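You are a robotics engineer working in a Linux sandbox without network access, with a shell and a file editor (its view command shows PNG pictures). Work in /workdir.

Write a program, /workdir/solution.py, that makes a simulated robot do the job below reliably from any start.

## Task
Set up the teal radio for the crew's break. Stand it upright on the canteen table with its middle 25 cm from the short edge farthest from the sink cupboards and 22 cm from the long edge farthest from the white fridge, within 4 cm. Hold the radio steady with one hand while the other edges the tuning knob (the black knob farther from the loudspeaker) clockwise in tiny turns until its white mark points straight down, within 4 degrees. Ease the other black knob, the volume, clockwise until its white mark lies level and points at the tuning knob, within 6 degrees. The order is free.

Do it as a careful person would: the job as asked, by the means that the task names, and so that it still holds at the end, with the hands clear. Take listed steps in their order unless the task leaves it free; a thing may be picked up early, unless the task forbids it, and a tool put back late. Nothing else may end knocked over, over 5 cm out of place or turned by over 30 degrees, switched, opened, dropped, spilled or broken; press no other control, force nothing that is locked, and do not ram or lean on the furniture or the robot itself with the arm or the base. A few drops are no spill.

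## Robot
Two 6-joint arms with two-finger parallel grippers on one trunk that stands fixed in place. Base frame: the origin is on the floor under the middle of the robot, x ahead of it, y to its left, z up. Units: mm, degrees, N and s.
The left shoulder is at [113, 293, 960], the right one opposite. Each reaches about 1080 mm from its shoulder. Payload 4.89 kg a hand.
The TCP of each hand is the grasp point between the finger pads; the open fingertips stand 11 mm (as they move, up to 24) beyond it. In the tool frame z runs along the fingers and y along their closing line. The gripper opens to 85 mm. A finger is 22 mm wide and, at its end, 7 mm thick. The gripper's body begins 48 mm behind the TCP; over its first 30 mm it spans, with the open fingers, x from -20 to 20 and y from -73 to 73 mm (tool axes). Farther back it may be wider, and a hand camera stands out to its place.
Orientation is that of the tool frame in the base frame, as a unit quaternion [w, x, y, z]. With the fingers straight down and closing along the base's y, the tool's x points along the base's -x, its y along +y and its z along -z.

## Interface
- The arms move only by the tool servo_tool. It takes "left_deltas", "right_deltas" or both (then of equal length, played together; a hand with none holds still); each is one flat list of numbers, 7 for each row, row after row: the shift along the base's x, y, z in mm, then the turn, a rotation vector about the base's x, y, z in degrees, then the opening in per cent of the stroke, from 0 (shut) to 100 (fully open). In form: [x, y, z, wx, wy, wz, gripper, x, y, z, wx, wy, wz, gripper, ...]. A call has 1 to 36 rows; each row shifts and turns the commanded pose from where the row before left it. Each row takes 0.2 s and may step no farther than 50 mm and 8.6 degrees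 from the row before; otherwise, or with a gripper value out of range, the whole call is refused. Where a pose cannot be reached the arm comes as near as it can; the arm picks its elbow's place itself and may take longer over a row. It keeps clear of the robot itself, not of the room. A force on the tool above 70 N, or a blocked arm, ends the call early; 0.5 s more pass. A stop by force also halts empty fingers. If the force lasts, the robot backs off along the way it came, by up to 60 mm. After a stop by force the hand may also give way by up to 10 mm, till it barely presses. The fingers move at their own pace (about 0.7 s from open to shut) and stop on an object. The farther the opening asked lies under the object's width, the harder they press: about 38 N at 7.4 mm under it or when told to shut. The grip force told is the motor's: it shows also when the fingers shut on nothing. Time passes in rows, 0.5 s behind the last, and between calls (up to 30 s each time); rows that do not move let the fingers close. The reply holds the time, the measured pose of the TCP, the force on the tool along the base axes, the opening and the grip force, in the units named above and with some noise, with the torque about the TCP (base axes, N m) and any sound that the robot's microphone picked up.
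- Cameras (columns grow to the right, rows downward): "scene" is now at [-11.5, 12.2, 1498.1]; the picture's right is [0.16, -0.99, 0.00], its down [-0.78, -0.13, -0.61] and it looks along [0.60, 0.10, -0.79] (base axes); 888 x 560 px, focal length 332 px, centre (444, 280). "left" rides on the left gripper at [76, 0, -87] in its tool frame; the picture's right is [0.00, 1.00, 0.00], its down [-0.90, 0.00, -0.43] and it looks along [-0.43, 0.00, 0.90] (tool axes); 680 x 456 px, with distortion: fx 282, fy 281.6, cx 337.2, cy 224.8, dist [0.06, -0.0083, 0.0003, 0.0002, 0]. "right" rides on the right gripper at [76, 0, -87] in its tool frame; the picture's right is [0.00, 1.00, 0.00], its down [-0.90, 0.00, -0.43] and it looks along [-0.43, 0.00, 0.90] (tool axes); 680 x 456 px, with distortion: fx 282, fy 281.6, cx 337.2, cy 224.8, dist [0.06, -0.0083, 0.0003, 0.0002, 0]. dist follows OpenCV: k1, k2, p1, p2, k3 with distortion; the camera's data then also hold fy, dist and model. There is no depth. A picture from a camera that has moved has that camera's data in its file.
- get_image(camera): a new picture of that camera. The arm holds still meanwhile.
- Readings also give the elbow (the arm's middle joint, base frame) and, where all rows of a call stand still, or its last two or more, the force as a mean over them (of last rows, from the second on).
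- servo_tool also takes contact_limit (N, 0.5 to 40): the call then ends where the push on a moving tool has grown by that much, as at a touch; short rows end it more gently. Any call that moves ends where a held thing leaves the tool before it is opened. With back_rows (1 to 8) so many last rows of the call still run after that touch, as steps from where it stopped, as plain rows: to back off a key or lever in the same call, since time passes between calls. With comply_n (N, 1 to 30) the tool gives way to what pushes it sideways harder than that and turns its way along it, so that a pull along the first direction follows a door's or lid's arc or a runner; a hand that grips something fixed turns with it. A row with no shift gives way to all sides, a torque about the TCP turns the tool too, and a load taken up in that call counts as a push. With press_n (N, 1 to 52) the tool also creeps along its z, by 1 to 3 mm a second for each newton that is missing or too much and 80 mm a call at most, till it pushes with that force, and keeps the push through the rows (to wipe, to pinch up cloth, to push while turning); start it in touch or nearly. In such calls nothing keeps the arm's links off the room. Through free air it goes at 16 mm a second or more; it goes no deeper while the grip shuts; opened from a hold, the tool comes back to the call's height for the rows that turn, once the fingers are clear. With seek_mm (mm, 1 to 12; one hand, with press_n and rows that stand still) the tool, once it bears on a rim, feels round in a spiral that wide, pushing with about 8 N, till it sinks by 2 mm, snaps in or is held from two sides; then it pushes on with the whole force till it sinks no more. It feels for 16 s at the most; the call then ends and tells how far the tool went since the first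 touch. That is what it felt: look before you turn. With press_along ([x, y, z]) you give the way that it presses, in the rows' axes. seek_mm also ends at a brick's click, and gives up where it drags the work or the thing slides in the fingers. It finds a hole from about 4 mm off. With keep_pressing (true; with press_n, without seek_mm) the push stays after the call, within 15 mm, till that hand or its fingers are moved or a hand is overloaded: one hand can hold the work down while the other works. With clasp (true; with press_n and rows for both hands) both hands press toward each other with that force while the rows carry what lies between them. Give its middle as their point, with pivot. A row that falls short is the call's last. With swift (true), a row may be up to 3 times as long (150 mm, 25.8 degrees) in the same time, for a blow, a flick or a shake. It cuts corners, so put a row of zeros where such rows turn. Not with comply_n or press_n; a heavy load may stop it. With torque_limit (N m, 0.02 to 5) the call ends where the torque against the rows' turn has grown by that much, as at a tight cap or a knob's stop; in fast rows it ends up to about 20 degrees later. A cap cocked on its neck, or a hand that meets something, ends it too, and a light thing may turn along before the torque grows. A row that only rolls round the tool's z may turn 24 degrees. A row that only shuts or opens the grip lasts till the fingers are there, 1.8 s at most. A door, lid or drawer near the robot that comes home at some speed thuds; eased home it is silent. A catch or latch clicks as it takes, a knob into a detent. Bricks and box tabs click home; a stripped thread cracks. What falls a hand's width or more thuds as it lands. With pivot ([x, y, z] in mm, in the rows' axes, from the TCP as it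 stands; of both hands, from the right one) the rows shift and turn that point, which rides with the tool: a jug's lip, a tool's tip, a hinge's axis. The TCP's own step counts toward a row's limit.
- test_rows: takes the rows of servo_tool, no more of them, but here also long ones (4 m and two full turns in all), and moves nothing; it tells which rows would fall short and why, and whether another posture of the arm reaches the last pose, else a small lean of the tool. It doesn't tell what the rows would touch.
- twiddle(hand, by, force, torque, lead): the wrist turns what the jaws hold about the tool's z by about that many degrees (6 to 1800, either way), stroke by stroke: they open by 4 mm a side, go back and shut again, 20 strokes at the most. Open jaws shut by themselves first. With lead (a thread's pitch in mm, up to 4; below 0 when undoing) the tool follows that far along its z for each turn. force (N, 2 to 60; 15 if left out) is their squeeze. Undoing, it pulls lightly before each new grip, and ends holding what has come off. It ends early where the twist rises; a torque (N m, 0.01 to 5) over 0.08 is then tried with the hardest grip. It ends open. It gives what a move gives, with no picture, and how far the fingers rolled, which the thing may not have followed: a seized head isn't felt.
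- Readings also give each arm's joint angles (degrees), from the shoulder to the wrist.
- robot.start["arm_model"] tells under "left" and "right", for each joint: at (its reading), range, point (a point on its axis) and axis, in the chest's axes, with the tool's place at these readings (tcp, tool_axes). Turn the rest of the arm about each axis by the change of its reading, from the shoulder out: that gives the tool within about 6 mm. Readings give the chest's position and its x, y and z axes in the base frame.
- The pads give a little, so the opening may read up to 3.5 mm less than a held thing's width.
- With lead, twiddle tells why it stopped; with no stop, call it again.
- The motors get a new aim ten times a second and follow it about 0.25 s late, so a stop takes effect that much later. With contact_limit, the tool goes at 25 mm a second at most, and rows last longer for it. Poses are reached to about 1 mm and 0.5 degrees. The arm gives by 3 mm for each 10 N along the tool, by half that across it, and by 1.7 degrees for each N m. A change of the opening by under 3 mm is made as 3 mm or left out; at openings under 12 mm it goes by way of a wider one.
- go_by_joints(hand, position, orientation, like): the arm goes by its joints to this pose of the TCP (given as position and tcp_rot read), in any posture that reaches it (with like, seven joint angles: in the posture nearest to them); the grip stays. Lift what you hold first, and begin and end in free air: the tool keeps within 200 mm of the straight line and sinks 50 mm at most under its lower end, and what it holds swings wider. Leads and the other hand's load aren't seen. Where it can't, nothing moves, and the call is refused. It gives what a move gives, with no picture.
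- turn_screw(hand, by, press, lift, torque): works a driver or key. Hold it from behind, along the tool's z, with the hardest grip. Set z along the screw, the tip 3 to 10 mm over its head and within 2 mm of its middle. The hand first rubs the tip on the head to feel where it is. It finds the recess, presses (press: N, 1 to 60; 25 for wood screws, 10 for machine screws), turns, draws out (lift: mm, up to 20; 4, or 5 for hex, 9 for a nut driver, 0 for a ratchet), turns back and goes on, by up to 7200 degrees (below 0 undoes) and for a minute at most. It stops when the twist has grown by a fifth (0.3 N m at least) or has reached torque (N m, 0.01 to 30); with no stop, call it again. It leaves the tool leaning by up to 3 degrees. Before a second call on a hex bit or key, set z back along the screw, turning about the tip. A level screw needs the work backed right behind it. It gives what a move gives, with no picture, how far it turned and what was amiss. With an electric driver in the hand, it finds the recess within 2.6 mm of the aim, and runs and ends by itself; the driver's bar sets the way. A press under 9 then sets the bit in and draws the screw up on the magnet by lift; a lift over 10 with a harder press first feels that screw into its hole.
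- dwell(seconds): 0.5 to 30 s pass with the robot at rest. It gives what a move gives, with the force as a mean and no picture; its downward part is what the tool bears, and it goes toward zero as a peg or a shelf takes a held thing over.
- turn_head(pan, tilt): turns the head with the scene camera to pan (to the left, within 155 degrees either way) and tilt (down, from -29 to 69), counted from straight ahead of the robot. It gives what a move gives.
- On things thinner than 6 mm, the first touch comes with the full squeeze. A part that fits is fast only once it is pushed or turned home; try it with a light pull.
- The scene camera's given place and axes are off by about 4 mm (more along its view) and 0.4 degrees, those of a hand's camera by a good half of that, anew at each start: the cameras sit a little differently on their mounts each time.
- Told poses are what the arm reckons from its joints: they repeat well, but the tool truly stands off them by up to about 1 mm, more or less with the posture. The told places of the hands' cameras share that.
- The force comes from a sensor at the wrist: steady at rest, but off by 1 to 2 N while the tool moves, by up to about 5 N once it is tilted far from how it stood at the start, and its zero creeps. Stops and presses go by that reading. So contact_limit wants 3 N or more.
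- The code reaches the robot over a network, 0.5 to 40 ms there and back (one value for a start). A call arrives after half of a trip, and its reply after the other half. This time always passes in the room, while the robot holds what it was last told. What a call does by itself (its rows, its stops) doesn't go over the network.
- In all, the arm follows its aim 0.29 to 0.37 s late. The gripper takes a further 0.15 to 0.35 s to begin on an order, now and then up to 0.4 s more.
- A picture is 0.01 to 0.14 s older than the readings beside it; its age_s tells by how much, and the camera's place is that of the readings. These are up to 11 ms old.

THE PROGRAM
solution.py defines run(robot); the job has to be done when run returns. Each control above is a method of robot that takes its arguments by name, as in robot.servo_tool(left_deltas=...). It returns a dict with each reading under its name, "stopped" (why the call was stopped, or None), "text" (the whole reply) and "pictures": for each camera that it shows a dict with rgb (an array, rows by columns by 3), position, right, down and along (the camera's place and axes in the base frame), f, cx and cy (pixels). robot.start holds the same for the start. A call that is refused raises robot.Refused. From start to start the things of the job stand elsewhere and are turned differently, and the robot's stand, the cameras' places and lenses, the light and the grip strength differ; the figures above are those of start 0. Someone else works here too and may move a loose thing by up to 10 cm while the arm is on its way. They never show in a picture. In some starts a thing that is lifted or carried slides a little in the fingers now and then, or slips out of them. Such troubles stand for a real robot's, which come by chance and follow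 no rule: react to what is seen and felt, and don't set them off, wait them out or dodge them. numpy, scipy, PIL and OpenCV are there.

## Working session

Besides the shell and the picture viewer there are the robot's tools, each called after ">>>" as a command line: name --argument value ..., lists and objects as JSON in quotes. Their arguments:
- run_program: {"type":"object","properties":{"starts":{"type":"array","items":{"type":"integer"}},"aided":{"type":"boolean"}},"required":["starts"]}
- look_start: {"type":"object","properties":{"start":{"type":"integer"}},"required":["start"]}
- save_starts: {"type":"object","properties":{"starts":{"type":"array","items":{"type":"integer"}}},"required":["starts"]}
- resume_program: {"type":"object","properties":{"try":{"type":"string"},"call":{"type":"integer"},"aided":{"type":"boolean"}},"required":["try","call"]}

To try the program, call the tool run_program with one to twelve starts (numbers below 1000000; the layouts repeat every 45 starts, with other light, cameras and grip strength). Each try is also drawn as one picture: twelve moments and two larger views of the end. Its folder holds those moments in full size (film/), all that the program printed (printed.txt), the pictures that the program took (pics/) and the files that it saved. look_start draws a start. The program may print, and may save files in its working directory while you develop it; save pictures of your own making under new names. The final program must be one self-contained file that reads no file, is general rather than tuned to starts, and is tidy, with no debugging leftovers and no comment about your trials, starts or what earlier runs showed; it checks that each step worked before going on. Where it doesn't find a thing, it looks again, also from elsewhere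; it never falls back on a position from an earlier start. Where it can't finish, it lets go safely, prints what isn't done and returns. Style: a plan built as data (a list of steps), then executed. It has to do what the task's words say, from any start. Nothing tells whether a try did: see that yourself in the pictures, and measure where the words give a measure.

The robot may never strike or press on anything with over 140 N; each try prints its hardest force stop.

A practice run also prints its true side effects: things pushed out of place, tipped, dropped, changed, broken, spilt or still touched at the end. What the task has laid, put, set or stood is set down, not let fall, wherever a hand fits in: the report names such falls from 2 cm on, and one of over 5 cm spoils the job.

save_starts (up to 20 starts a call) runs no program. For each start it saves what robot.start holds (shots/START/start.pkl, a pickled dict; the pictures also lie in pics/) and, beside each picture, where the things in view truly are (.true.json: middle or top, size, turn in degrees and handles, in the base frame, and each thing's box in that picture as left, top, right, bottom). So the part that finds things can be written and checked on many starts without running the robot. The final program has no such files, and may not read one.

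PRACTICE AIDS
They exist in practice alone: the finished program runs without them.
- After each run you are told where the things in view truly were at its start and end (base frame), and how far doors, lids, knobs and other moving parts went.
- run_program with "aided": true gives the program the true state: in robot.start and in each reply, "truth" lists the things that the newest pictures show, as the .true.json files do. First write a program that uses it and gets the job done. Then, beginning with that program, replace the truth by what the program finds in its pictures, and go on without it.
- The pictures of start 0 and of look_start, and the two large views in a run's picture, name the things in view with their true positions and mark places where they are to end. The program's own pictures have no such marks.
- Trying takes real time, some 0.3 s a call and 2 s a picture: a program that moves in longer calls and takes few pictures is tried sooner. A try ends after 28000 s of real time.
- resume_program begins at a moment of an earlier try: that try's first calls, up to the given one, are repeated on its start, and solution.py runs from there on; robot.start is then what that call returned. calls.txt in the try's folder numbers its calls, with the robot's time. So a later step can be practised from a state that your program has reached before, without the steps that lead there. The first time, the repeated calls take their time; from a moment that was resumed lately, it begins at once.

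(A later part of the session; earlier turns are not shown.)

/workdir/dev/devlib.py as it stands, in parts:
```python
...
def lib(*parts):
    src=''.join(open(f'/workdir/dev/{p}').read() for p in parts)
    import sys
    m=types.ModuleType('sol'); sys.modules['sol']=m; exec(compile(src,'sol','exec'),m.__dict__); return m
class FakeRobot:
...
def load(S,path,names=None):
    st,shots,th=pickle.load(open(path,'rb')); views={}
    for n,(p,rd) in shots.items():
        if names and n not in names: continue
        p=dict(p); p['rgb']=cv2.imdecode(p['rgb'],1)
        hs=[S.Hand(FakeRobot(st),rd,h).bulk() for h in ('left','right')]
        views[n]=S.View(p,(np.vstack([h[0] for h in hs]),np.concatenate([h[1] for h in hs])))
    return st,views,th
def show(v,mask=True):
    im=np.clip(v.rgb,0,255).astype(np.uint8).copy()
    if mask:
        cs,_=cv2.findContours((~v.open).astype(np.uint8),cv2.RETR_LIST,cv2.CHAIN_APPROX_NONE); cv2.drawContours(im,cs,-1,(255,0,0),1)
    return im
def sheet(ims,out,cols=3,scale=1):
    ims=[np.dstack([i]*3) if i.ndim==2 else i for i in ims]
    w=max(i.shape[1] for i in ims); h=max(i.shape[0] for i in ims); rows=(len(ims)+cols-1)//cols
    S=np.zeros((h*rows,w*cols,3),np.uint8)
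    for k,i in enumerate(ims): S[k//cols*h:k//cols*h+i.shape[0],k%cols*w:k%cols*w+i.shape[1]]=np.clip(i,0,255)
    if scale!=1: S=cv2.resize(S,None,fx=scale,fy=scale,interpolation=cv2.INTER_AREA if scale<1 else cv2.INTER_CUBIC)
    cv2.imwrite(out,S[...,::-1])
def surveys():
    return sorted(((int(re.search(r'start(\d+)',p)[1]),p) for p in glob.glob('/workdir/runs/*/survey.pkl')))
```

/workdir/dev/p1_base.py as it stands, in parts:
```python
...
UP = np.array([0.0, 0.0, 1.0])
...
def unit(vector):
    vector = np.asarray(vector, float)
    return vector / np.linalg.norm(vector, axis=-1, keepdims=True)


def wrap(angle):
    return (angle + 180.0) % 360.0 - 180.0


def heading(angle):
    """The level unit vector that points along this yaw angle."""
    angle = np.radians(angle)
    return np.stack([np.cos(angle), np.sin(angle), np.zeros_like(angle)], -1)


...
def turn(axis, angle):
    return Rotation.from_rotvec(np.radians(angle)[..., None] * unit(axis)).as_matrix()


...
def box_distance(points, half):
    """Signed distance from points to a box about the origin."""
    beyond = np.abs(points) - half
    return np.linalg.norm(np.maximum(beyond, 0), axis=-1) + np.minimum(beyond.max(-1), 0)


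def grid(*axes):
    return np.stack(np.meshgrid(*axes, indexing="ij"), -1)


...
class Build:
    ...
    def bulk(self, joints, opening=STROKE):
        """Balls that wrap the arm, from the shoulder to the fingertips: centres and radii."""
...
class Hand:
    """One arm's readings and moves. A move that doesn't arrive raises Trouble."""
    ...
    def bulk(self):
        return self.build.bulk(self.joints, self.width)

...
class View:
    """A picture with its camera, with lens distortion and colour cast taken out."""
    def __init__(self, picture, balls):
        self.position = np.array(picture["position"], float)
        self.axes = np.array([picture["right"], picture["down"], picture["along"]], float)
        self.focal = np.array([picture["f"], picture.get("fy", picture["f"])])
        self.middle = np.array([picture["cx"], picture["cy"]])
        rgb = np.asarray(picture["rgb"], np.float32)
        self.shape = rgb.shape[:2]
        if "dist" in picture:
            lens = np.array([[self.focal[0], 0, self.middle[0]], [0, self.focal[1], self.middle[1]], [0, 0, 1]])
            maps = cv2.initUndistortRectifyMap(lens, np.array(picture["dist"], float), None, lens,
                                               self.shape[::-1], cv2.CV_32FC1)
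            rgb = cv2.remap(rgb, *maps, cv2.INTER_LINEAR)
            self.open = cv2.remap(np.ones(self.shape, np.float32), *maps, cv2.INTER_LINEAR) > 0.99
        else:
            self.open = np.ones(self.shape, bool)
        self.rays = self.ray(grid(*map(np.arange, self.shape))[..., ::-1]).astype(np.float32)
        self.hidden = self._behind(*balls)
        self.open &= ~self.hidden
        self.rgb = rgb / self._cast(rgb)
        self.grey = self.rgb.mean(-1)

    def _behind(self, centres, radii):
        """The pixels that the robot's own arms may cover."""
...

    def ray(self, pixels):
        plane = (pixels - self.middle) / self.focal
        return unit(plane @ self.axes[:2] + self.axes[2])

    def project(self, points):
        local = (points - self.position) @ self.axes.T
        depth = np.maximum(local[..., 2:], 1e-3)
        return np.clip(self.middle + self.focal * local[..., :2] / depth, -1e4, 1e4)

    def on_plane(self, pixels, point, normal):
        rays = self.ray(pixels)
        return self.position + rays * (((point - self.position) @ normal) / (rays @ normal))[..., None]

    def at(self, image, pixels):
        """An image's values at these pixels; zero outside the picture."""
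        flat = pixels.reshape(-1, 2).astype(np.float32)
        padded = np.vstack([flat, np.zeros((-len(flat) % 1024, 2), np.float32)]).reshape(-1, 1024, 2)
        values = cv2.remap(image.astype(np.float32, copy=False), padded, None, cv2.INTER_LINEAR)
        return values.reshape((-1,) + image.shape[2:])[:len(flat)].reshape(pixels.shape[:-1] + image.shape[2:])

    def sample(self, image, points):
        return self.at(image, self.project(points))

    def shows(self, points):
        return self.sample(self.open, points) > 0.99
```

>>> run_program --starts '[51,66,68,75,83,86,46,53,58,62,78,82]' --aided true

```text
start 51: the program ran to its end; ended at 31 s after 23 calls; force stops 0; side effects: none; picture: runs/009_start51/film.png
truly, at the start (base frame, mm): radio middle [822.0, -561.0, 823.0], turned 6.0 degrees; canteen table top top [684.0, -699.0, 727.0], turned -88.0 degrees; dish cloth middle [556.0, -652.0, 728.0], its own corners [[447.0, -629.0, 727.0], [448.0, -630.0, 729.0], [641.0, -584.0, 728.0], [641.0, -582.0, 727.0]], 52% lying open; teaspoon middle [484.0, -827.0, 734.0], turned -18.0 degrees; spray bottle trigger middle [887.0, -206.0, 952.0], turned to -0.0 degrees (shut 0.0, open 20.0)
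truly, at the end (base frame, mm): radio middle [822.0, -561.0, 823.0], turned 6.0 degrees; canteen table top top [684.0, -699.0, 727.0], turned -88.0 degrees
truly, parts that move: spray bottle trigger turns from 0 (shut) to 20 (open) degrees: -0 at the start, -0 to -0 on the way, -0 at the end

start 66: the program ran to its end; ended at 29 s after 23 calls; force stops 0; side effects: none; picture: runs/009_start66/film.png
truly, at the start (base frame, mm): radio middle [793.0, 40.0, 819.0], turned 161.0 degrees; canteen table top top [1029.0, 205.0, 723.0], turned 50.0 degrees; radio tuning knob middle [717.0, 121.0, 779.0], turned to 140.0 degrees (shut 0.0, open 270.0); radio volume knob middle [761.0, 105.0, 779.0], turned to 40.0 degrees (shut 0.0, open 270.0); spray bottle trigger middle [546.0, -22.0, 948.0], turned to -0.0 degrees (shut 0.0, open 20.0); spray bottle middle [559.0, 12.0, 858.0], turned 70.0 degrees; tumbler middle [834.0, 369.0, 769.0], turned 50.0 degrees
truly, at the end (base frame, mm): radio middle [793.0, 40.0, 819.0], turned 161.0 degrees; canteen table top top [1029.0, 205.0, 723.0], turned 50.0 degrees; spray bottle trigger middle [546.0, -22.0, 948.0], turned to -0.0 degrees (shut 0.0, open 20.0)
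truly, parts that move: radio tuning knob turns from 0 (shut) to 270 (open) degrees: 140 at the start, 140 to 140 on the way, 140 at the end; radio volume knob turns from 0 (shut) to 270 (open) degrees: 40 at the start, 40 to 40 on the way, 40 at the end; spray bottle trigger turns from 0 (shut) to 20 (open) degrees: -0 at the start, -0 to -0 on the way, -0 at the end

start 68: the program ran to its end; ended at 30 s after 23 calls; force stops 0; side effects: none; picture: runs/009_start68/film.png
truly, at the start (base frame, mm): radio middle [543.0, -493.0, 835.0], turned 148.0 degrees; canteen table top top [517.0, -792.0, 739.0], turned -97.0 degrees; radio tuning knob middle [487.0, -397.0, 795.0], turned to 140.0 degrees (shut 0.0, open 270.0); radio volume knob middle [526.0, -422.0, 795.0], turned to 40.0 degrees (shut 0.0, open 270.0); dish cloth middle [398.0, -726.0, 740.0], its own corners [[293.0, -686.0, 740.0], [294.0, -687.0, 741.0], [492.0, -672.0, 741.0], [492.0, -670.0, 740.0]], 52% lying open; spray bottle trigger middle [793.0, -336.0, 965.0], turned to -0.0 degrees (shut 0.0, open 20.0)
truly, at the end (base frame, mm): radio middle [543.0, -493.0, 835.0], turned 148.0 degrees; canteen table top top [517.0, -792.0, 739.0], turned -97.0 degrees; radio tuning knob middle [487.0, -397.0, 795.0], turned to 140.0 degrees (shut 0.0, open 270.0); radio volume knob middle [526.0, -422.0, 795.0], turned to 40.0 degrees (shut 0.0, open 270.0); spray bottle trigger middle [793.0, -336.0, 965.0], turned to -0.0 degrees (shut 0.0, open 20.0)
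truly, parts that move: radio tuning knob turns from 0 (shut) to 270 (open) degrees: 140 at the start, 140 to 140 on the way, 140 at the end; radio volume knob turns from 0 (shut) to 270 (open) degrees: 40 at the start, 40 to 40 on the way, 40 at the end; spray bottle trigger turns from 0 (shut) to 20 (open) degrees: -0 at the start, -0 to -0 on the way, -0 at the end

start 75: the program ran to its end; ended at 32 s after 23 calls; force stops 0; side effects: none; picture: runs/009_start75/film.png
truly, at the start (base frame, mm): radio middle [881.0, -605.0, 830.0], turned -92.0 degrees; canteen table top top [572.0, -783.0, 734.0], turned -97.0 degrees; radio tuning knob middle [826.0, -702.0, 790.0], turned to 140.0 degrees (shut 0.0, open 270.0); radio volume knob middle [828.0, -655.0, 790.0], turned to 40.0 degrees (shut 0.0, open 270.0); dish cloth middle [454.0, -717.0, 735.0], its own corners [[350.0, -677.0, 735.0], [351.0, -678.0, 736.0], [549.0, -664.0, 736.0], [549.0, -661.0, 735.0]], 52% lying open; spray bottle trigger middle [852.0, -329.0, 960.0], turned to -0.0 degrees (shut 0.0, open 20.0)
truly, at the end (base frame, mm): radio middle [881.0, -605.0, 830.0], turned -92.0 degrees; canteen table top top [572.0, -783.0, 734.0], turned -97.0 degrees; radio tuning knob middle [826.0, -702.0, 790.0], turned to 140.0 degrees (shut 0.0, open 270.0); radio volume knob middle [828.0, -655.0, 790.0], turned to 40.0 degrees (shut 0.0, open 270.0); spray bottle trigger middle [852.0, -329.0, 960.0], turned to -0.0 degrees (shut 0.0, open 20.0)
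truly, parts that move: radio tuning knob turns from 0 (shut) to 270 (open) degrees: 140 at the start, 140 to 140 on the way, 140 at the end; radio volume knob turns from 0 (shut) to 270 (open) degrees: 40 at the start, 40 to 40 on the way, 40 at the end; spray bottle trigger turns from 0 (shut) to 20 (open) degrees: -0 at the start, -0 to -0 on the way, -0 at the end

start 83: the program ran to its end; ended at 31 s after 23 calls; force stops 0; side effects: none; picture: runs/009_start83/film.png
truly, at the start (base frame, mm): radio middle [479.0, -515.0, 832.0], turned 173.0 degrees; canteen table top top [619.0, -695.0, 736.0], turned -87.0 degrees; radio tuning knob middle [387.0, -451.0, 792.0], turned to 140.0 degrees (shut 0.0, open 270.0); radio volume knob middle [434.0, -458.0, 792.0], turned to 40.0 degrees (shut 0.0, open 270.0); dish cloth middle [492.0, -650.0, 737.0], its own corners [[382.0, -628.0, 737.0], [383.0, -629.0, 738.0], [575.0, -581.0, 738.0], [575.0, -579.0, 737.0]], 52% lying open; teaspoon middle [421.0, -826.0, 743.0], turned -17.0 degrees; spray bottle trigger middle [817.0, -200.0, 961.0], turned to -0.0 degrees (shut 0.0, open 20.0); bread roll middle [666.0, -788.0, 761.0]; side plate middle [670.0, -793.0, 745.0], turned -87.0 degrees; spray bottle middle [831.0, -234.0, 871.0], turned -67.0 degrees; mug middle [480.0, -1003.0, 784.0], turned -57.0 degrees
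truly, at the end (base frame, mm): radio middle [479.0, -515.0, 832.0], turned 173.0 degrees; canteen table top top [619.0, -695.0, 736.0], turned -87.0 degrees; radio tuning knob middle [387.0, -451.0, 792.0], turned to 140.0 degrees (shut 0.0, open 270.0); radio volume knob middle [434.0, -458.0, 792.0], turned to 40.0 degrees (shut 0.0, open 270.0); spray bottle trigger middle [817.0, -200.0, 961.0], turned to -0.0 degrees (shut 0.0, open 20.0)
truly, parts that move: radio tuning knob turns from 0 (shut) to 270 (open) degrees: 140 at the start, 140 to 140 on the way, 140 at the end; radio volume knob turns from 0 (shut) to 270 (open) degrees: 40 at the start, 40 to 40 on the way, 40 at the end; spray bottle trigger turns from 0 (shut) to 20 (open) degrees: -0 at the start, -0 to -0 on the way, -0 at the end

start 86: the program ran to its end; ended at 30 s after 20 calls; force stops 0; side effects: none; picture: runs/009_start86/film.png
truly, at the start (base frame, mm): radio middle [516.0, 593.0, 828.0], turned 127.0 degrees; canteen table top top [771.0, 520.0, 732.0], turned -5.0 degrees; radio tuning knob middle [498.0, 703.0, 788.0], turned to 140.0 degrees (shut 0.0, open 270.0); spray bottle trigger middle [308.0, 784.0, 958.0], turned to -0.0 degrees (shut 0.0, open 20.0); spray bottle middle [343.0, 794.0, 867.0], turned 15.0 degrees
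truly, at the end (base frame, mm): 
truly, parts that move: radio tuning knob turns from 0 (shut) to 270 (open) degrees: 140 at the start, 140 to 140 on the way, 140 at the end; spray bottle trigger turns from 0 (shut) to 20 (open) degrees: -0 at the start, -0 to -0 on the way, -0 at the end

start 46: the program ran to its end; ended at 25 s after 20 calls; force stops 0; side effects: none; picture: runs/009_start46/film.png
truly, at the start (base frame, mm): radio middle [676.0, 154.0, 835.0], turned -3.0 degrees; canteen table top top [909.0, -146.0, 739.0], turned -51.0 degrees; radio tuning knob middle [772.0, 98.0, 795.0], turned to 140.0 degrees (shut 0.0, open 270.0); radio volume knob middle [726.0, 100.0, 795.0], turned to 40.0 degrees (shut 0.0, open 270.0); spray bottle trigger middle [780.0, 371.0, 964.0], turned to -0.0 degrees (shut 0.0, open 20.0); dish cloth middle [779.0, -184.0, 740.0], its own corners [[677.0, -230.0, 739.0], [678.0, -231.0, 741.0], [807.0, -79.0, 740.0], [805.0, -78.0, 739.0]], 52% lying open; spray bottle middle [811.0, 352.0, 874.0], turned -31.0 degrees; teaspoon middle [824.0, -368.0, 746.0], turned 19.0 degrees; bread roll middle [1001.0, -194.0, 764.0]
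truly, at the end (base frame, mm): radio middle [676.0, 154.0, 835.0], turned -3.0 degrees; canteen table top top [909.0, -146.0, 739.0], turned -51.0 degrees; radio tuning knob middle [772.0, 98.0, 795.0], turned to 140.0 degrees (shut 0.0, open 270.0); radio volume knob middle [726.0, 100.0, 795.0], turned to 40.0 degrees (shut 0.0, open 270.0); spray bottle trigger middle [780.0, 371.0, 964.0], turned to -0.0 degrees (shut 0.0, open 20.0)
truly, parts that move: radio tuning knob turns from 0 (shut) to 270 (open) degrees: 140 at the start, 140 to 140 on the way, 140 at the end; radio volume knob turns from 0 (shut) to 270 (open) degrees: 40 at the start, 40 to 40 on the way, 40 at the end; spray bottle trigger turns from 0 (shut) to 20 (open) degrees: -0 at the start, -0 to -0 on the way, -0 at the end

start 53: the program ran to its end; ended at 26 s after 20 calls; force stops 0; side effects: none; picture: runs/009_start53/film.png
truly, at the start (base frame, mm): radio middle [810.0, 309.0, 822.0], turned 41.0 degrees; canteen table top top [948.0, 3.0, 726.0], turned -40.0 degrees; radio volume knob middle [883.0, 304.0, 782.0], turned to 40.0 degrees (shut 0.0, open 270.0); spray bottle trigger middle [721.0, 485.0, 951.0], turned to -0.0 degrees (shut 0.0, open 20.0); dish cloth middle [828.0, -60.0, 727.0], its own corners [[737.0, -125.0, 727.0], [738.0, -125.0, 728.0], [835.0, 49.0, 728.0], [833.0, 50.0, 727.0]], 52% lying open; spray bottle middle [756.0, 473.0, 861.0], turned -20.0 degrees; teaspoon middle [908.0, -231.0, 733.0], turned 30.0 degrees
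truly, at the end (base frame, mm): radio middle [810.0, 309.0, 822.0], turned 41.0 degrees; canteen table top top [948.0, 3.0, 726.0], turned -40.0 degrees; radio tuning knob middle [918.0, 335.0, 782.0], turned to 140.0 degrees (shut 0.0, open 270.0); radio volume knob middle [883.0, 304.0, 782.0], turned to 40.0 degrees (shut 0.0, open 270.0); spray bottle trigger middle [721.0, 485.0, 951.0], turned to -0.0 degrees (shut 0.0, open 20.0)
truly, parts that move: radio volume knob turns from 0 (shut) to 270 (open) degrees: 40 at the start, 40 to 40 on the way, 40 at the end; spray bottle trigger turns from 0 (shut) to 20 (open) degrees: -0 at the start, -0 to -0 on the way, -0 at the end; radio tuning knob turns from 0 (shut) to 270 (open) degrees: 140 at the start, 140 to 140 on the way, 140 at the end

start 58: the program ran to its end; ended at 29 s after 23 calls; force stops 0; side effects: none; picture: runs/009_start58/film.png
truly, at the start (base frame, mm): radio middle [840.0, 200.0, 836.0], turned -55.0 degrees; canteen table top top [984.0, -147.0, 740.0], turned -50.0 degrees; radio tuning knob middle [854.0, 89.0, 796.0], turned to 140.0 degrees (shut 0.0, open 270.0); radio volume knob middle [828.0, 128.0, 796.0], turned to 40.0 degrees (shut 0.0, open 270.0); spray bottle trigger middle [845.0, 367.0, 965.0], turned to -0.0 degrees (shut 0.0, open 20.0); spray bottle middle [877.0, 349.0, 875.0], turned -30.0 degrees; dish cloth middle [855.0, -188.0, 741.0], its own corners [[754.0, -236.0, 740.0], [755.0, -236.0, 742.0], [881.0, -82.0, 741.0], [879.0, -81.0, 740.0]], 52% lying open; teaspoon middle [903.0, -371.0, 747.0], turned 20.0 degrees
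truly, at the end (base frame, mm): radio middle [840.0, 200.0, 836.0], turned -55.0 degrees; canteen table top top [984.0, -147.0, 740.0], turned -50.0 degrees; radio tuning knob middle [854.0, 89.0, 796.0], turned to 140.0 degrees (shut 0.0, open 270.0); radio volume knob middle [828.0, 128.0, 796.0], turned to 40.0 degrees (shut 0.0, open 270.0)
truly, parts that move: radio tuning knob turns from 0 (shut) to 270 (open) degrees: 140 at the start, 140 to 140 on the way, 140 at the end; radio volume knob turns from 0 (shut) to 270 (open) degrees: 40 at the start, 40 to 40 on the way, 40 at the end; spray bottle trigger turns from 0 (shut) to 20 (open) degrees: -0 at the start, -0 to -0 on the way, -0 at the end

start 62: the program ran to its end; ended at 25 s after 20 calls; force stops 0; side effects: none; picture: runs/009_start62/film.png
truly, at the start (base frame, mm): radio middle [896.0, 260.0, 829.0], turned -167.0 degrees; canteen table top top [918.0, -85.0, 733.0], turned -45.0 degrees; radio tuning knob middle [788.0, 288.0, 789.0], turned to 140.0 degrees (shut 0.0, open 270.0); radio volume knob middle [834.0, 298.0, 789.0], turned to 40.0 degrees (shut 0.0, open 270.0); spray bottle trigger middle [735.0, 415.0, 959.0], turned to -0.0 degrees (shut 0.0, open 20.0); spray bottle middle [768.0, 400.0, 868.0], turned -25.0 degrees; dish cloth middle [793.0, -137.0, 734.0], its own corners [[697.0, -194.0, 734.0], [698.0, -194.0, 735.0], [810.0, -30.0, 735.0], [808.0, -29.0, 734.0]], 52% lying open
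truly, at the end (base frame, mm): radio middle [896.0, 260.0, 829.0], turned -167.0 degrees; canteen table top top [918.0, -85.0, 733.0], turned -45.0 degrees; radio tuning knob middle [788.0, 288.0, 789.0], turned to 140.0 degrees (shut 0.0, open 270.0); radio volume knob middle [834.0, 298.0, 789.0], turned to 40.0 degrees (shut 0.0, open 270.0); spray bottle trigger middle [735.0, 415.0, 959.0], turned to -0.0 degrees (shut 0.0, open 20.0)
truly, parts that move: radio tuning knob turns from 0 (shut) to 270 (open) degrees: 140 at the start, 140 to 140 on the way, 140 at the end; radio volume knob turns from 0 (shut) to 270 (open) degrees: 40 at the start, 40 to 40 on the way, 40 at the end; spray bottle trigger turns from 0 (shut) to 20 (open) degrees: -0 at the start, -0 to -0 on the way, -0 at the end

start 78: the program ran to its end; ended at 25 s after 20 calls; force stops 0; side effects: none; picture: runs/009_start78/film.png
truly, at the start (base frame, mm): radio middle [969.0, 283.0, 833.0], turned -138.0 degrees; canteen table top top [954.0, 29.0, 737.0], turned -39.0 degrees; radio tuning knob middle [861.0, 255.0, 793.0], turned to 140.0 degrees (shut 0.0, open 270.0); radio volume knob middle [896.0, 286.0, 793.0], turned to 40.0 degrees (shut 0.0, open 270.0); spray bottle trigger middle [717.0, 506.0, 962.0], turned to -0.0 degrees (shut 0.0, open 20.0); spray bottle middle [752.0, 494.0, 872.0], turned -19.0 degrees; dish cloth middle [835.0, -36.0, 738.0], its own corners [[746.0, -103.0, 737.0], [747.0, -103.0, 739.0], [840.0, 72.0, 738.0], [838.0, 73.0, 737.0]], 52% lying open; teaspoon middle [919.0, -206.0, 744.0], turned 31.0 degrees
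truly, at the end (base frame, mm): radio middle [969.0, 283.0, 833.0], turned -138.0 degrees; canteen table top top [954.0, 29.0, 737.0], turned -39.0 degrees; radio tuning knob middle [861.0, 255.0, 793.0], turned to 140.0 degrees (shut 0.0, open 270.0); radio volume knob middle [896.0, 286.0, 793.0], turned to 40.0 degrees (shut 0.0, open 270.0); spray bottle trigger middle [717.0, 506.0, 962.0], turned to -0.0 degrees (shut 0.0, open 20.0)
truly, parts that move: radio tuning knob turns from 0 (shut) to 270 (open) degrees: 140 at the start, 140 to 140 on the way, 140 at the end; radio volume knob turns from 0 (shut) to 270 (open) degrees: 40 at the start, 40 to 40 on the way, 40 at the end; spray bottle trigger turns from 0 (shut) to 20 (open) degrees: -0 at the start, -0 to -0 on the way, -0 at the end

start 82: the program ran to its end; ended at 25 s after 20 calls; force stops 0; side effects: none; picture: runs/009_start82/film.png
truly, at the start (base frame, mm): radio middle [869.0, 225.0, 818.0], turned 53.0 degrees; canteen table top top [910.0, -134.0, 722.0], turned -48.0 degrees; spray bottle trigger middle [755.0, 376.0, 947.0], turned to -0.0 degrees (shut 0.0, open 20.0); spray bottle middle [787.0, 359.0, 857.0], turned -28.0 degrees; dish cloth middle [781.0, -179.0, 723.0], its own corners [[682.0, -230.0, 722.0], [683.0, -230.0, 724.0], [804.0, -72.0, 723.0], [802.0, -71.0, 722.0]], 52% lying open
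truly, at the end (base frame, mm): radio middle [869.0, 225.0, 818.0], turned 53.0 degrees; canteen table top top [910.0, -134.0, 722.0], turned -48.0 degrees; spray bottle trigger middle [755.0, 376.0, 947.0], turned to -0.0 degrees (shut 0.0, open 20.0)
truly, parts that move: spray bottle trigger turns from 0 (shut) to 20 (open) degrees: -0 at the start, -0 to -0 on the way, -0 at the end
```

```bash
cd /workdir/dev && cat >> devlib.py <<'E'
def load_shot(S,i):
    st=pickle.load(open(f'/workdir/shots/{i}/start.pkl','rb')); th={}
    for c in ('scene','left','right'):
        for t in json.load(open(f'/workdir/shots/{i}/pics/000_{c}.true.json'))['things']: th.setdefault(t['name'],t)
    hs=[S.Hand(FakeRobot(st),st,h).bulk() for h in ('left','right')]
    balls=(np.vstack([h[0] for h in hs]),np.concatenate([h[1] for h in hs]))
    return st,{c:S.View(p,balls) for c,p in st['pictures'].items()},th
E
python3 - <<'E'
from devlib import *
S=lib('p1_base.py'); R=[];C=[]
def stats(v,pts):
    ok=v.shows(pts); c=v.sample(cv2.blur(v.rgb,(3,3)),pts)[ok]
    if len(c)<10: return None
    c=c+3; return np.c_[(c[:,1]-c[:,0])/c[:,1],c[:,2]/c[:,1],c[:,1]]
for i in range(52):
    st,V,th=load_shot(S,i); r=th['radio']; a=S.heading(r['yaw']); n=S.heading(r['yaw']-90); c=np.array(r['centre']); z0=r['foot_top_z'][0]
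    for k,v in V.items():
        g=S.grid(np.linspace(-110,110,20),np.linspace(-30,30,5),np.linspace(30,140,6)).reshape(-1,3)
        s=stats(v,np.r_[c[:2],z0]+g[:,:1]*a+g[:,1:2]*n+g[:,2:]*S.UP)
        if s is not None:
            s=s[s[:,0]>0.25]
            if len(s)>50: R.append(np.r_[i,np.median(s,0),np.percentile(s[:,1],[5,95]),np.percentile(s[:,2],5)])
        if 'dish cloth' in th:
            s=stats(v,np.array(th['dish cloth']['centre'])+S.grid(np.linspace(-25,25,5),np.linspace(-25,25,5),[0.]).reshape(-1,3))
            if s is not None: C.append(np.median(s,0))
R=np.array(R);C=np.array(C); np.set_printoptions(precision=2,suppress=True)
print(np.percentile(R[:,1:],[0,3,50,97,100],axis=0)); print(np.percentile(C,[0,10,50,90,100],axis=0))
ims=[]
for n,p in surveys()[:12:2]:
    st,V,th=load(S,p,('scene1','left'))
    for k in V:
        c=cv2.GaussianBlur(V[k].rgb,(0,0),.7)+3; s=(c[...,1]-c[...,0])/c[...,1]; b=c[...,2]/c[...,1]
        m=(s>0.3)&(b>0.78)&(b<1.12)&(c[...,1]>22); im=show(V[k],False)//2; im[m]=(255,0,255); ims.append(im)
sheet(ims,'/tmp/a.png',4,0.5)
E
```

```text
[[  0.39   0.94  57.34   0.92   0.96  39.9 ]
 [  0.44   0.95  67.33   0.93   0.98  47.26]
 [  0.53   1.03  91.05   1.01   1.06  70.16]
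 [  0.62   1.18 124.26   1.15   1.19  94.57]
 [  0.64   1.22 140.82   1.19   1.25 101.06]]
[[  0.19   0.68  73.41]
 [  0.24   0.72 131.38]
 [  0.3    0.79 158.02]
 [  0.35   0.85 192.5 ]
 [  0.52   0.99 221.94]]
```

View /tmp/a.png

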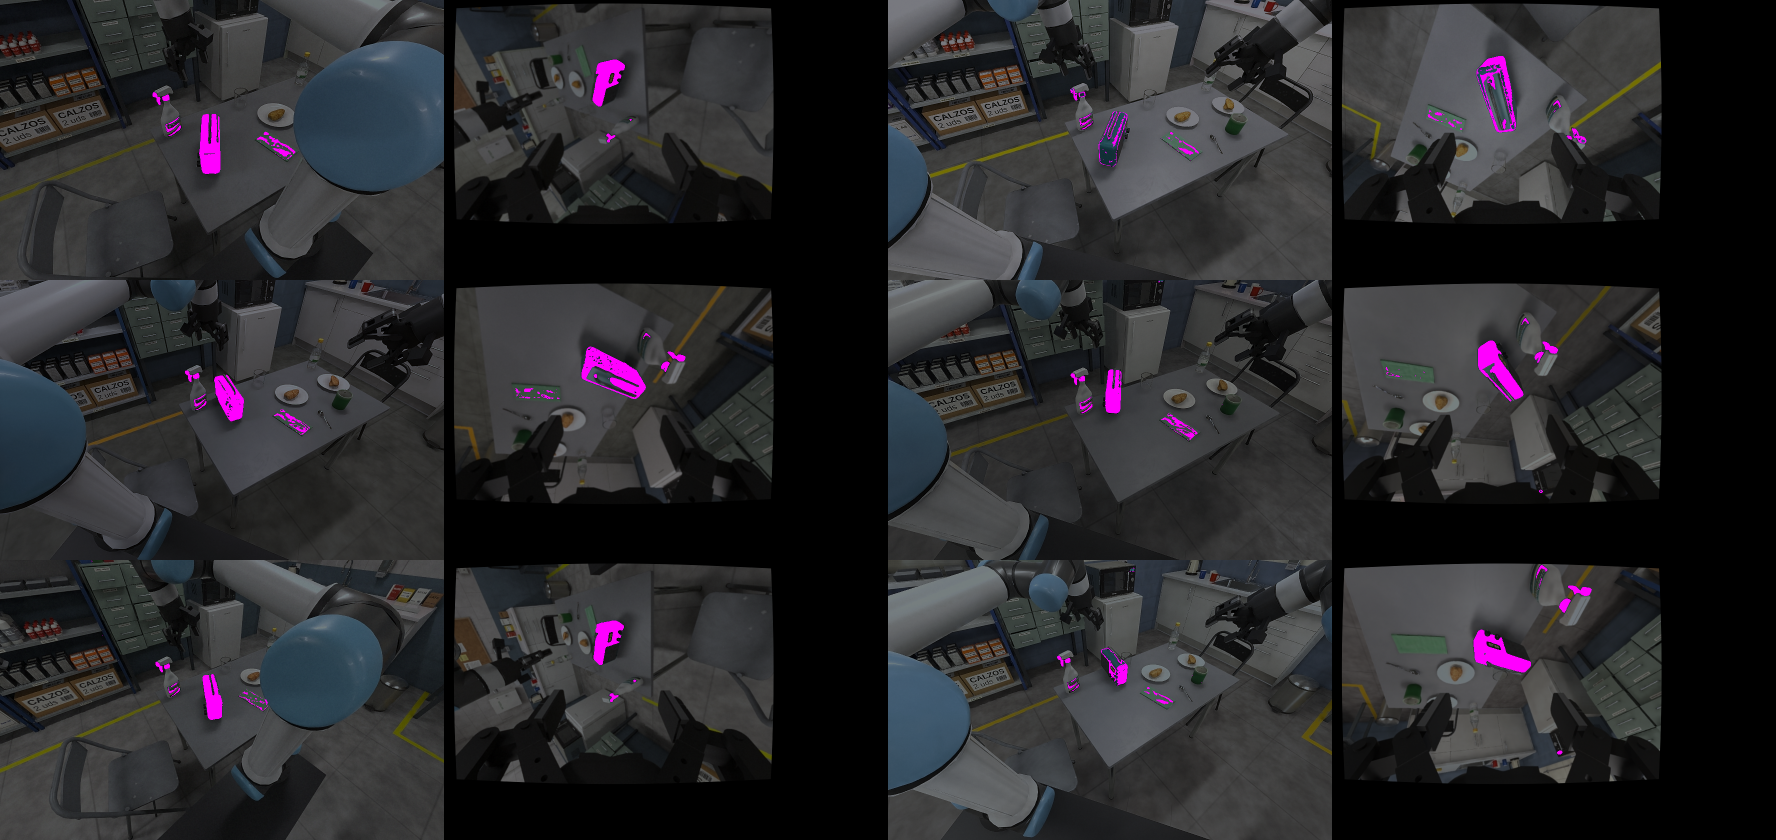

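```bash
cd /workdir/dev && python3 - <<'E'
s=open('p1_base.py').read()
s=s.replace('''        self.grey = self.rgb.mean(-1)
''','''        self.grey = self.rgb.mean(-1)
        self.teal = self._teal()
''')
s=s.replace('''    def ray(self, pixels):''','''    def _teal(self):
        """How teal each pixel is, from 0 to 1."""
        red, green, blue = cv2.split(cv2.GaussianBlur(self.rgb, (0, 0), 0.7))
        depth = (green - red) / (green + 6)
        hue = (blue - red) / np.maximum(green - red, 1)
        return np.clip((depth - 0.08) / 0.3, 0, 1) * np.clip((hue - 0.45) / 0.25, 0, 1) * np.clip((1.85 - hue) / 0.3, 0, 1)

    def ray(self, pixels):''')
open('p1_base.py','w').write(s)
E
cat > p2_radio.py <<'E'


# ---------------------------------------------------------------- the radio

@dataclass(frozen=True)
class Radio:
    """The radio's pose and size. Its own x runs to the right along its front, y to its back, z up from its feet."""
    x: float
    y: float
    z: float
    yaw: float
    scale: float = 1.0

    # The model's proportions; scale is measured.
    MIDDLE = np.array([0.0, 0.0, 83.0])
    HALF = np.array([130.0, 43.0, 73.0])
    ROUNDING = 17.0
    HANDLE = np.array([0.0, 0.0, 185.0])
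    KNOBS = np.array([76.0, -61.0, 56.0])         # midway between the knobs' faces
    SPEAKER = grid(np.linspace(-100, 0, 8), [-44.0], np.linspace(45, 120, 6)).reshape(-1, 3)
    AERIAL = grid(np.linspace(-70, 70, 16), np.linspace(29, 33, 3), [162.0]).reshape(-1, 3)

    @property
    def foot(self):
        return np.array([self.x, self.y, self.z])

    @property
    def axes(self):
        return turn(UP, self.yaw)

    @property
    def front(self):
        return heading(self.yaw - 90.0)

    def point(self, local):
        return self.foot + self.scale * local @ self.axes.T

    def distance(self, points):
        """From points to the box about body, knobs and handle."""
        local = (points - self.point(np.array([0.0, -9.0, 96.0]))) @ self.axes
        return box_distance(local, self.scale * np.array([130.0, 52.0, 96.0]))

    def outline(self, view):
        """Points of the model on its outline in a picture, and the outline's outward normals there."""
        corners = self.MIDDLE + (self.HALF - self.ROUNDING) * np.array(list(itertools.product((-1, 1), repeat=3)))
        sight = corners - (view.position - self.foot) @ self.axes / self.scale
        sine = self.ROUNDING / np.linalg.norm(sight, axis=1)[:, None, None]
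        across = unit(np.cross(sight, [0.3, 0.9, 0.1]))
        circle = heading(np.arange(0.0, 360.0, 15.0))[:, :2] @ np.stack([across, np.cross(unit(sight), across)], 1)
        rims = (corners[:, None] + self.ROUNDING * (circle * np.sqrt(1 - sine ** 2) - sine * unit(sight)[:, None]))
        rims = rims.reshape(-1, 3)
        pixels = view.project(self.point(rims))
        hull = cv2.convexHull(pixels.astype(np.float32), returnPoints=False)[:, 0]
        hull = np.append(hull, hull[0])
        sides = np.diff(pixels[hull], axis=0)
        along = np.concatenate([[0], np.cumsum(np.linalg.norm(sides, axis=1))])
        stops = np.linspace(0, along[-1], 120, endpoint=False)
        points = np.stack([np.interp(stops, along, rims[hull, i]) for i in range(3)], -1)
        return points, unit(sides[np.searchsorted(along, stops, "right") - 1] @ [[0, -1], [1, 0]])

    def covers(self, view, margin=0.0):
        """The pixels that the radio covers, with a margin in mm."""
        corners = np.array(list(itertools.product((-1, 1), repeat=3)))
        boxes = [([0, 0, 78], self.HALF + [0, 0, 5]), ([0, 0, 170], [90, 8, 22]), (self.KNOBS, [38, 3, 15])]
        points = np.vstack([np.add(middle, corners * np.add(half, margin)) for middle, half in boxes])
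        mask = np.zeros(view.shape, np.uint8)
        cv2.fillConvexPoly(mask, cv2.convexHull(np.round(view.project(self.point(points))).astype(np.int32)), 1)
        return mask > 0


def teal_patches(view):
    """The picture's larger teal patches, largest first, each as the corners of its hull."""
    count, labels, stats, _ = cv2.connectedComponentsWithStats(((view.teal > 0.55) & view.open).astype(np.uint8))
    order = [i for i in np.argsort(-stats[:, cv2.CC_STAT_AREA]) if i and stats[i, cv2.CC_STAT_AREA] > 150]
    return [cv2.convexHull(cv2.findNonZero((labels == i).astype(np.uint8))) for i in order[:4]]


def guess_radio(views, height, scale):
    """The pose on a top of this height at which the model best fills the teal patches, or None."""
    fills, seeds = [], []
    for view in views:
        fill = np.zeros(view.shape, np.float32)
        for hull in teal_patches(view):
            cv2.fillConvexPoly(fill, hull, 0.7)
            seed = view.on_plane(hull[:, 0].mean(0), (height + 90) * UP, UP)
            ahead = (seed - view.position) @ view.axes[2] > 0
            if ahead and np.hypot(*seed[:2]) < 1700 and all(np.linalg.norm(seed - other) > 70 for other in seeds):
                seeds.append(seed)
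        fills.append(np.where(view.open, np.maximum(fill, view.teal * (fill > 0)), 0.4) - 0.4)
    inside = Radio.MIDDLE + (Radio.HALF - 7) * grid(np.linspace(-1, 1, 7), [-1.0, 1.0], [-1.0, 0.0, 1.0]).reshape(-1, 3)

    def best(poses):
        points = scale * inside @ turn(UP, poses[:, 2]).transpose(0, 2, 1)
        points += np.column_stack([poses[:, :2], np.full(len(poses), height)])[:, None]
        scores = sum(view.sample(fill, points).mean(1) for view, fill in zip(views, fills))
        return poses[scores.argmax()], scores.max()

    if not seeds:
        return None
    wide, near = np.arange(-100.0, 101.0, 20.0), np.arange(-20.0, 21.0, 5.0)
    pose, _ = best(np.vstack([grid(x + wide, y + wide, np.arange(0.0, 180.0, 12.0)).reshape(-1, 3) for x, y, _ in seeds]))
    pose, score = best(pose + grid(near, near, np.arange(-12.0, 13.0, 3.0)).reshape(-1, 3))
    return Radio(pose[0], pose[1], height, pose[2], scale) if score > 0.2 else None


def teal_edges(radio, view, reach):
    """Where the teal ends near the model's outline: model points, normals, pixels, and how many were looked for."""
    points, normals = radio.outline(view)
    pixels = view.project(radio.point(points))
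    steps = np.arange(-reach - 2.0, reach + 2.01, 0.5)
    lines = pixels[:, None] + steps[:, None] * normals[:, None]
    clear = view.at(view.open, lines).min(1) > 0.99
    profiles = view.at(view.teal, lines)
    falls = np.maximum(profiles[:, :-8] - profiles[:, 8:], 0)
    steps = steps[4:-4]
    peaks = (falls * (1 - 0.4 * np.abs(steps) / reach)).argmax(1)
    strongest = falls[np.arange(len(falls)), peaks]
    weights = np.maximum(falls - 0.6 * strongest[:, None], 0) * (np.abs(steps - steps[peaks, None]) <= 2.5)
    offsets = (weights * steps).sum(1) / (weights.sum(1) + 1e-9)
    good = clear & (strongest > 0.25)
    return points[good], normals[good], (pixels + offsets[:, None] * normals)[good], clear.sum()


def fit_radio(guess, views, height_slack, scale_slack):
    """Lays the model's outline on the teal edges. Returns it with the share of the outline that fits."""
    radio = guess
    for reach in (12, 8, 5, 3, 3):
        edges = [teal_edges(radio, view, reach) for view in views]

        def misfits(values):
            trial = Radio(*values)
            return np.concatenate([np.sum((view.project(trial.point(points)) - pixels) * normals, 1)
                                   for view, (points, normals, pixels, _) in zip(views, edges)])

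        def cost(values):
            gaps = misfits(values)
            pulls = [(values[2] - guess.z) / height_slack, (values[4] - guess.scale) / scale_slack]
            return np.concatenate([gaps / (1 + (3 * gaps / reach) ** 2) ** 0.25, 4 * np.array(pulls)])

        if sum(len(edge[0]) for edge in edges) < 30:
            return guess, 0.0
        values = optimize.least_squares(cost, [radio.x, radio.y, radio.z, radio.yaw, radio.scale],
                                        x_scale=[1, 1, 1, 1, 0.01]).x
        radio = Radio(*values)
    return radio, np.sum(np.abs(misfits(values)) < 2.5) / sum(edge[3] for edge in edges)


def front_evidence(radio, views):
    """Above 0 where loudspeaker and aerial show on the sides that this pose gives them, else below."""
    evidence = 0.0
    for sign, pose in ((1, radio), (-1, replace(radio, yaw=radio.yaw + 180.0))):
        for view in views:
            for part, normal, usual in ((Radio.SPEAKER, pose.front, 0.5), (Radio.AERIAL, UP, 0.0)):
                points = pose.point(part)
                facing = unit(view.position - points.mean(0)) @ normal
                weight = np.clip((facing - (0.1 if usual else 0.6)) / 0.3, 0, 1)
                evidence += sign * weight * np.mean((1 - view.sample(view.teal, points) - usual) * view.shows(points))
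    return evidence


def find_radio(views, height, scale=1.0, height_slack=30.0, scale_slack=0.05):
    """The upright radio that all these pictures show, with its front the right way round, or None."""
    guess = guess_radio(views, height, scale)
    if guess is None:
        return None
    radio, share = fit_radio(guess, views, height_slack, scale_slack)
    if share < 0.55 or abs(radio.scale - 1) > 0.15:
        return None
    return replace(radio, yaw=wrap(radio.yaw + (180.0 if front_evidence(radio, views) < 0 else 0.0)))
E
cat > t_radio.py <<'E'
from devlib import *
S=lib('p1_base.py','p2_radio.py'); np.set_printoptions(precision=1,suppress=True)
def err(r,t):
    return np.array([r.x-t['centre'][0],r.y-t['centre'][1],r.z-t['foot_top_z'][0],(r.yaw-t['yaw']+180)%360-180,100*(r.scale-1)])
def test(name,vs,t,**k):
    t0=time.time(); g=S.guess_radio(vs,730,1)
    if g is None: return name+' NONE'
    r,sh=S.fit_radio(g,vs,k.get('h',30),k.get('s',.05)); ev=S.front_evidence(r,vs)
    if ev<0: r=S.replace(r,yaw=r.yaw+180)
    return f'{name} {err(r,t)} sh {sh:.2f} ev {abs(ev):.2f} {time.time()-t0:.1f}s'
if __name__=='__main__':
  for n,p in surveys():
    st,V,th=load(S,p,('scene0','scene1','left','right')); t=th['radio']
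    print(n,test('s',[V['scene0']],t,h=5,s=.01),test('all',[V[k] for k in ('scene1','left','right')],t))
E
python3 t_radio.py
```

```text
15 s [ 2.1  0.9  1.4 -0.3 -0.5] sh 0.98 ev 0.13 0.0s all [-0.3 -0.7  0.4 -0.5 -1.7] sh 0.90 ev 1.21 0.1s
42 s [ 8.7 -2.6 -0.7 -1.3 -0.8] sh 0.99 ev 0.16 0.0s all [ 5.8 -2.1 -0.  -1.  -1.3] sh 0.85 ev 0.58 0.1s
46 s [14.9  1.1 -9.5  0.2 -0.1] sh 0.82 ev 0.12 0.0s all [ 2.4  0.6 -6.5  0.4 -2.1] sh 0.82 ev 1.39 0.1s
51 s [12.6 -0.4  0.6 -0.9 -0.7] sh 0.98 ev 0.50 0.0s all [ 1.  -3.4  1.4 -0.3 -3.1] sh 0.96 ev 1.37 0.1s
53 s [20.9  6.9  4.5 -0.6  0.2] sh 0.98 ev 0.22 0.0s all [ 1.2 -0.5 -0.9 -0.1 -2.8] sh 0.75 ev 0.59 0.1s
58 s [ 9.1 -0.  -9.3  0.8  0.2] sh 0.97 ev 0.50 0.0s all [-2.8 -2.7  2.1  0.5 -1.6] sh 0.85 ev 1.66 0.1s
62 s [ 15.3   5.1  -2.8 179.7   0.1] sh 0.99 ev 0.00 0.0s all [-2.9 -0.4  7.2 -0.3 -3.4] sh 0.90 ev 0.76 0.1s
66 s [  -5.5    3.7    5.  -178.7   -0.6] sh 0.78 ev 0.03 0.0s all [ 4.6  1.9 -6.   1.2 -0.9] sh 0.78 ev 0.59 0.1s
68 s [14.4 -5.7 -8.9  0.2  0. ] sh 0.97 ev 0.03 0.0s all [-0.6  0.3  2.2 -0.4 -2.1] sh 0.89 ev 1.15 0.1s
75 s [ 4.5 -1.7 -4.   1.   0. ] sh 0.97 ev 0.50 0.0s all [-4.1 -0.3  5.  -0.3 -2.4] sh 0.79 ev 1.66 0.1s
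78 s [26.8  0.5 -7.2 -6.  -0.1] sh 0.62 ev 0.13 0.0s all [-3.7 -1.2  1.6  0.7 -3. ] sh 0.73 ev 1.01 0.1s
82 s [10.4  5.8  6.4 -1.3 -0.5] sh 0.97 ev 0.50 0.0s all [ 1.   2.1  5.  -0.3 -2.5] sh 0.89 ev 1.01 0.1s
83 s [ 17.9 -15.9  -6.7  -3.   -0.2] sh 0.54 ev 0.48 0.0s all [-1.2  3.   7.7  0.7 -3.4] sh 0.74 ev 1.53 0.1s
86 s [ 2.4  2.9 -2.1 -0.5 -0. ] sh 0.99 ev 0.53 0.0s all [ 1.1  1.4 -1.2 -0.8 -1. ] sh 1.00 ev 1.58 0.1s
```

```bash
cd /workdir/dev && cat >> devlib.py <<'E'
def load_old(S,path):
    st=pickle.load(open('/workdir/shots/0/start.pkl','rb')); p,tr,rd=pickle.load(open(path,'rb'))
    hs=[S.Hand(FakeRobot(st),rd,h).bulk() for h in ('left','right')]
    return S.View(p,(np.vstack([h[0] for h in hs]),np.concatenate([h[1] for h in hs]))),{t['name']:t for t in tr},rd
def true_radio(S,t): return S.Radio(t['centre'][0],t['centre'][1],t['foot_top_z'][0],t['yaw'])
def overlay(S,v,r,size=420,edges=True):
    pts,nr=r.outline(v); px=v.project(r.point(pts)); lo=np.clip(px.min(0)-15,0,None); hi=np.minimum(px.max(0)+15,v.shape[::-1]); k=size/(hi-lo).max()
    M=np.array([[k,0,-k*lo[0]],[0,k,-k*lo[1]]]); im=cv2.warpAffine(show(v,False),M,(size,size),flags=cv2.INTER_CUBIC)
    def dots(P,c):
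        for q in P: cv2.circle(im,tuple(np.round((q-lo)*k).astype(int).tolist()),1,c,-1)
    dots(px,(255,0,0))
    if edges: dots(S.teal_edges(r,v,4)[2],(255,255,0))
    dots(v.project(r.point(np.vstack([r.AERIAL[1::3],r.HANDLE,r.KNOBS]))),(0,0,255)); dots(v.project(r.point(r.SPEAKER)),(255,0,255))
    return im
E
python3 - <<'E'
from devlib import *
S=lib('p1_base.py','p2_radio.py'); ims=[]
for n in ('above180','above70','k1','k0'):
    v,th,_=load_old(S,f'/workdir/runs/005_start0/{n}.pkl'); ims.append(overlay(S,v,true_radio(S,th['radio'])))
for n,p in surveys():
    if n in (53,78):
        st,V,th=load(S,p,('scene1','left','right')); ims+=[overlay(S,v,true_radio(S,th['radio'])) for v in V.values()]
    if n in (83,):
        st,V,th=load(S,p,('scene1','left')); ims+=[overlay(S,v,true_radio(S,th['radio'])) for v in V.values()]
sheet(ims,'/tmp/a.png',4)
E
```

```text
(no output)
```

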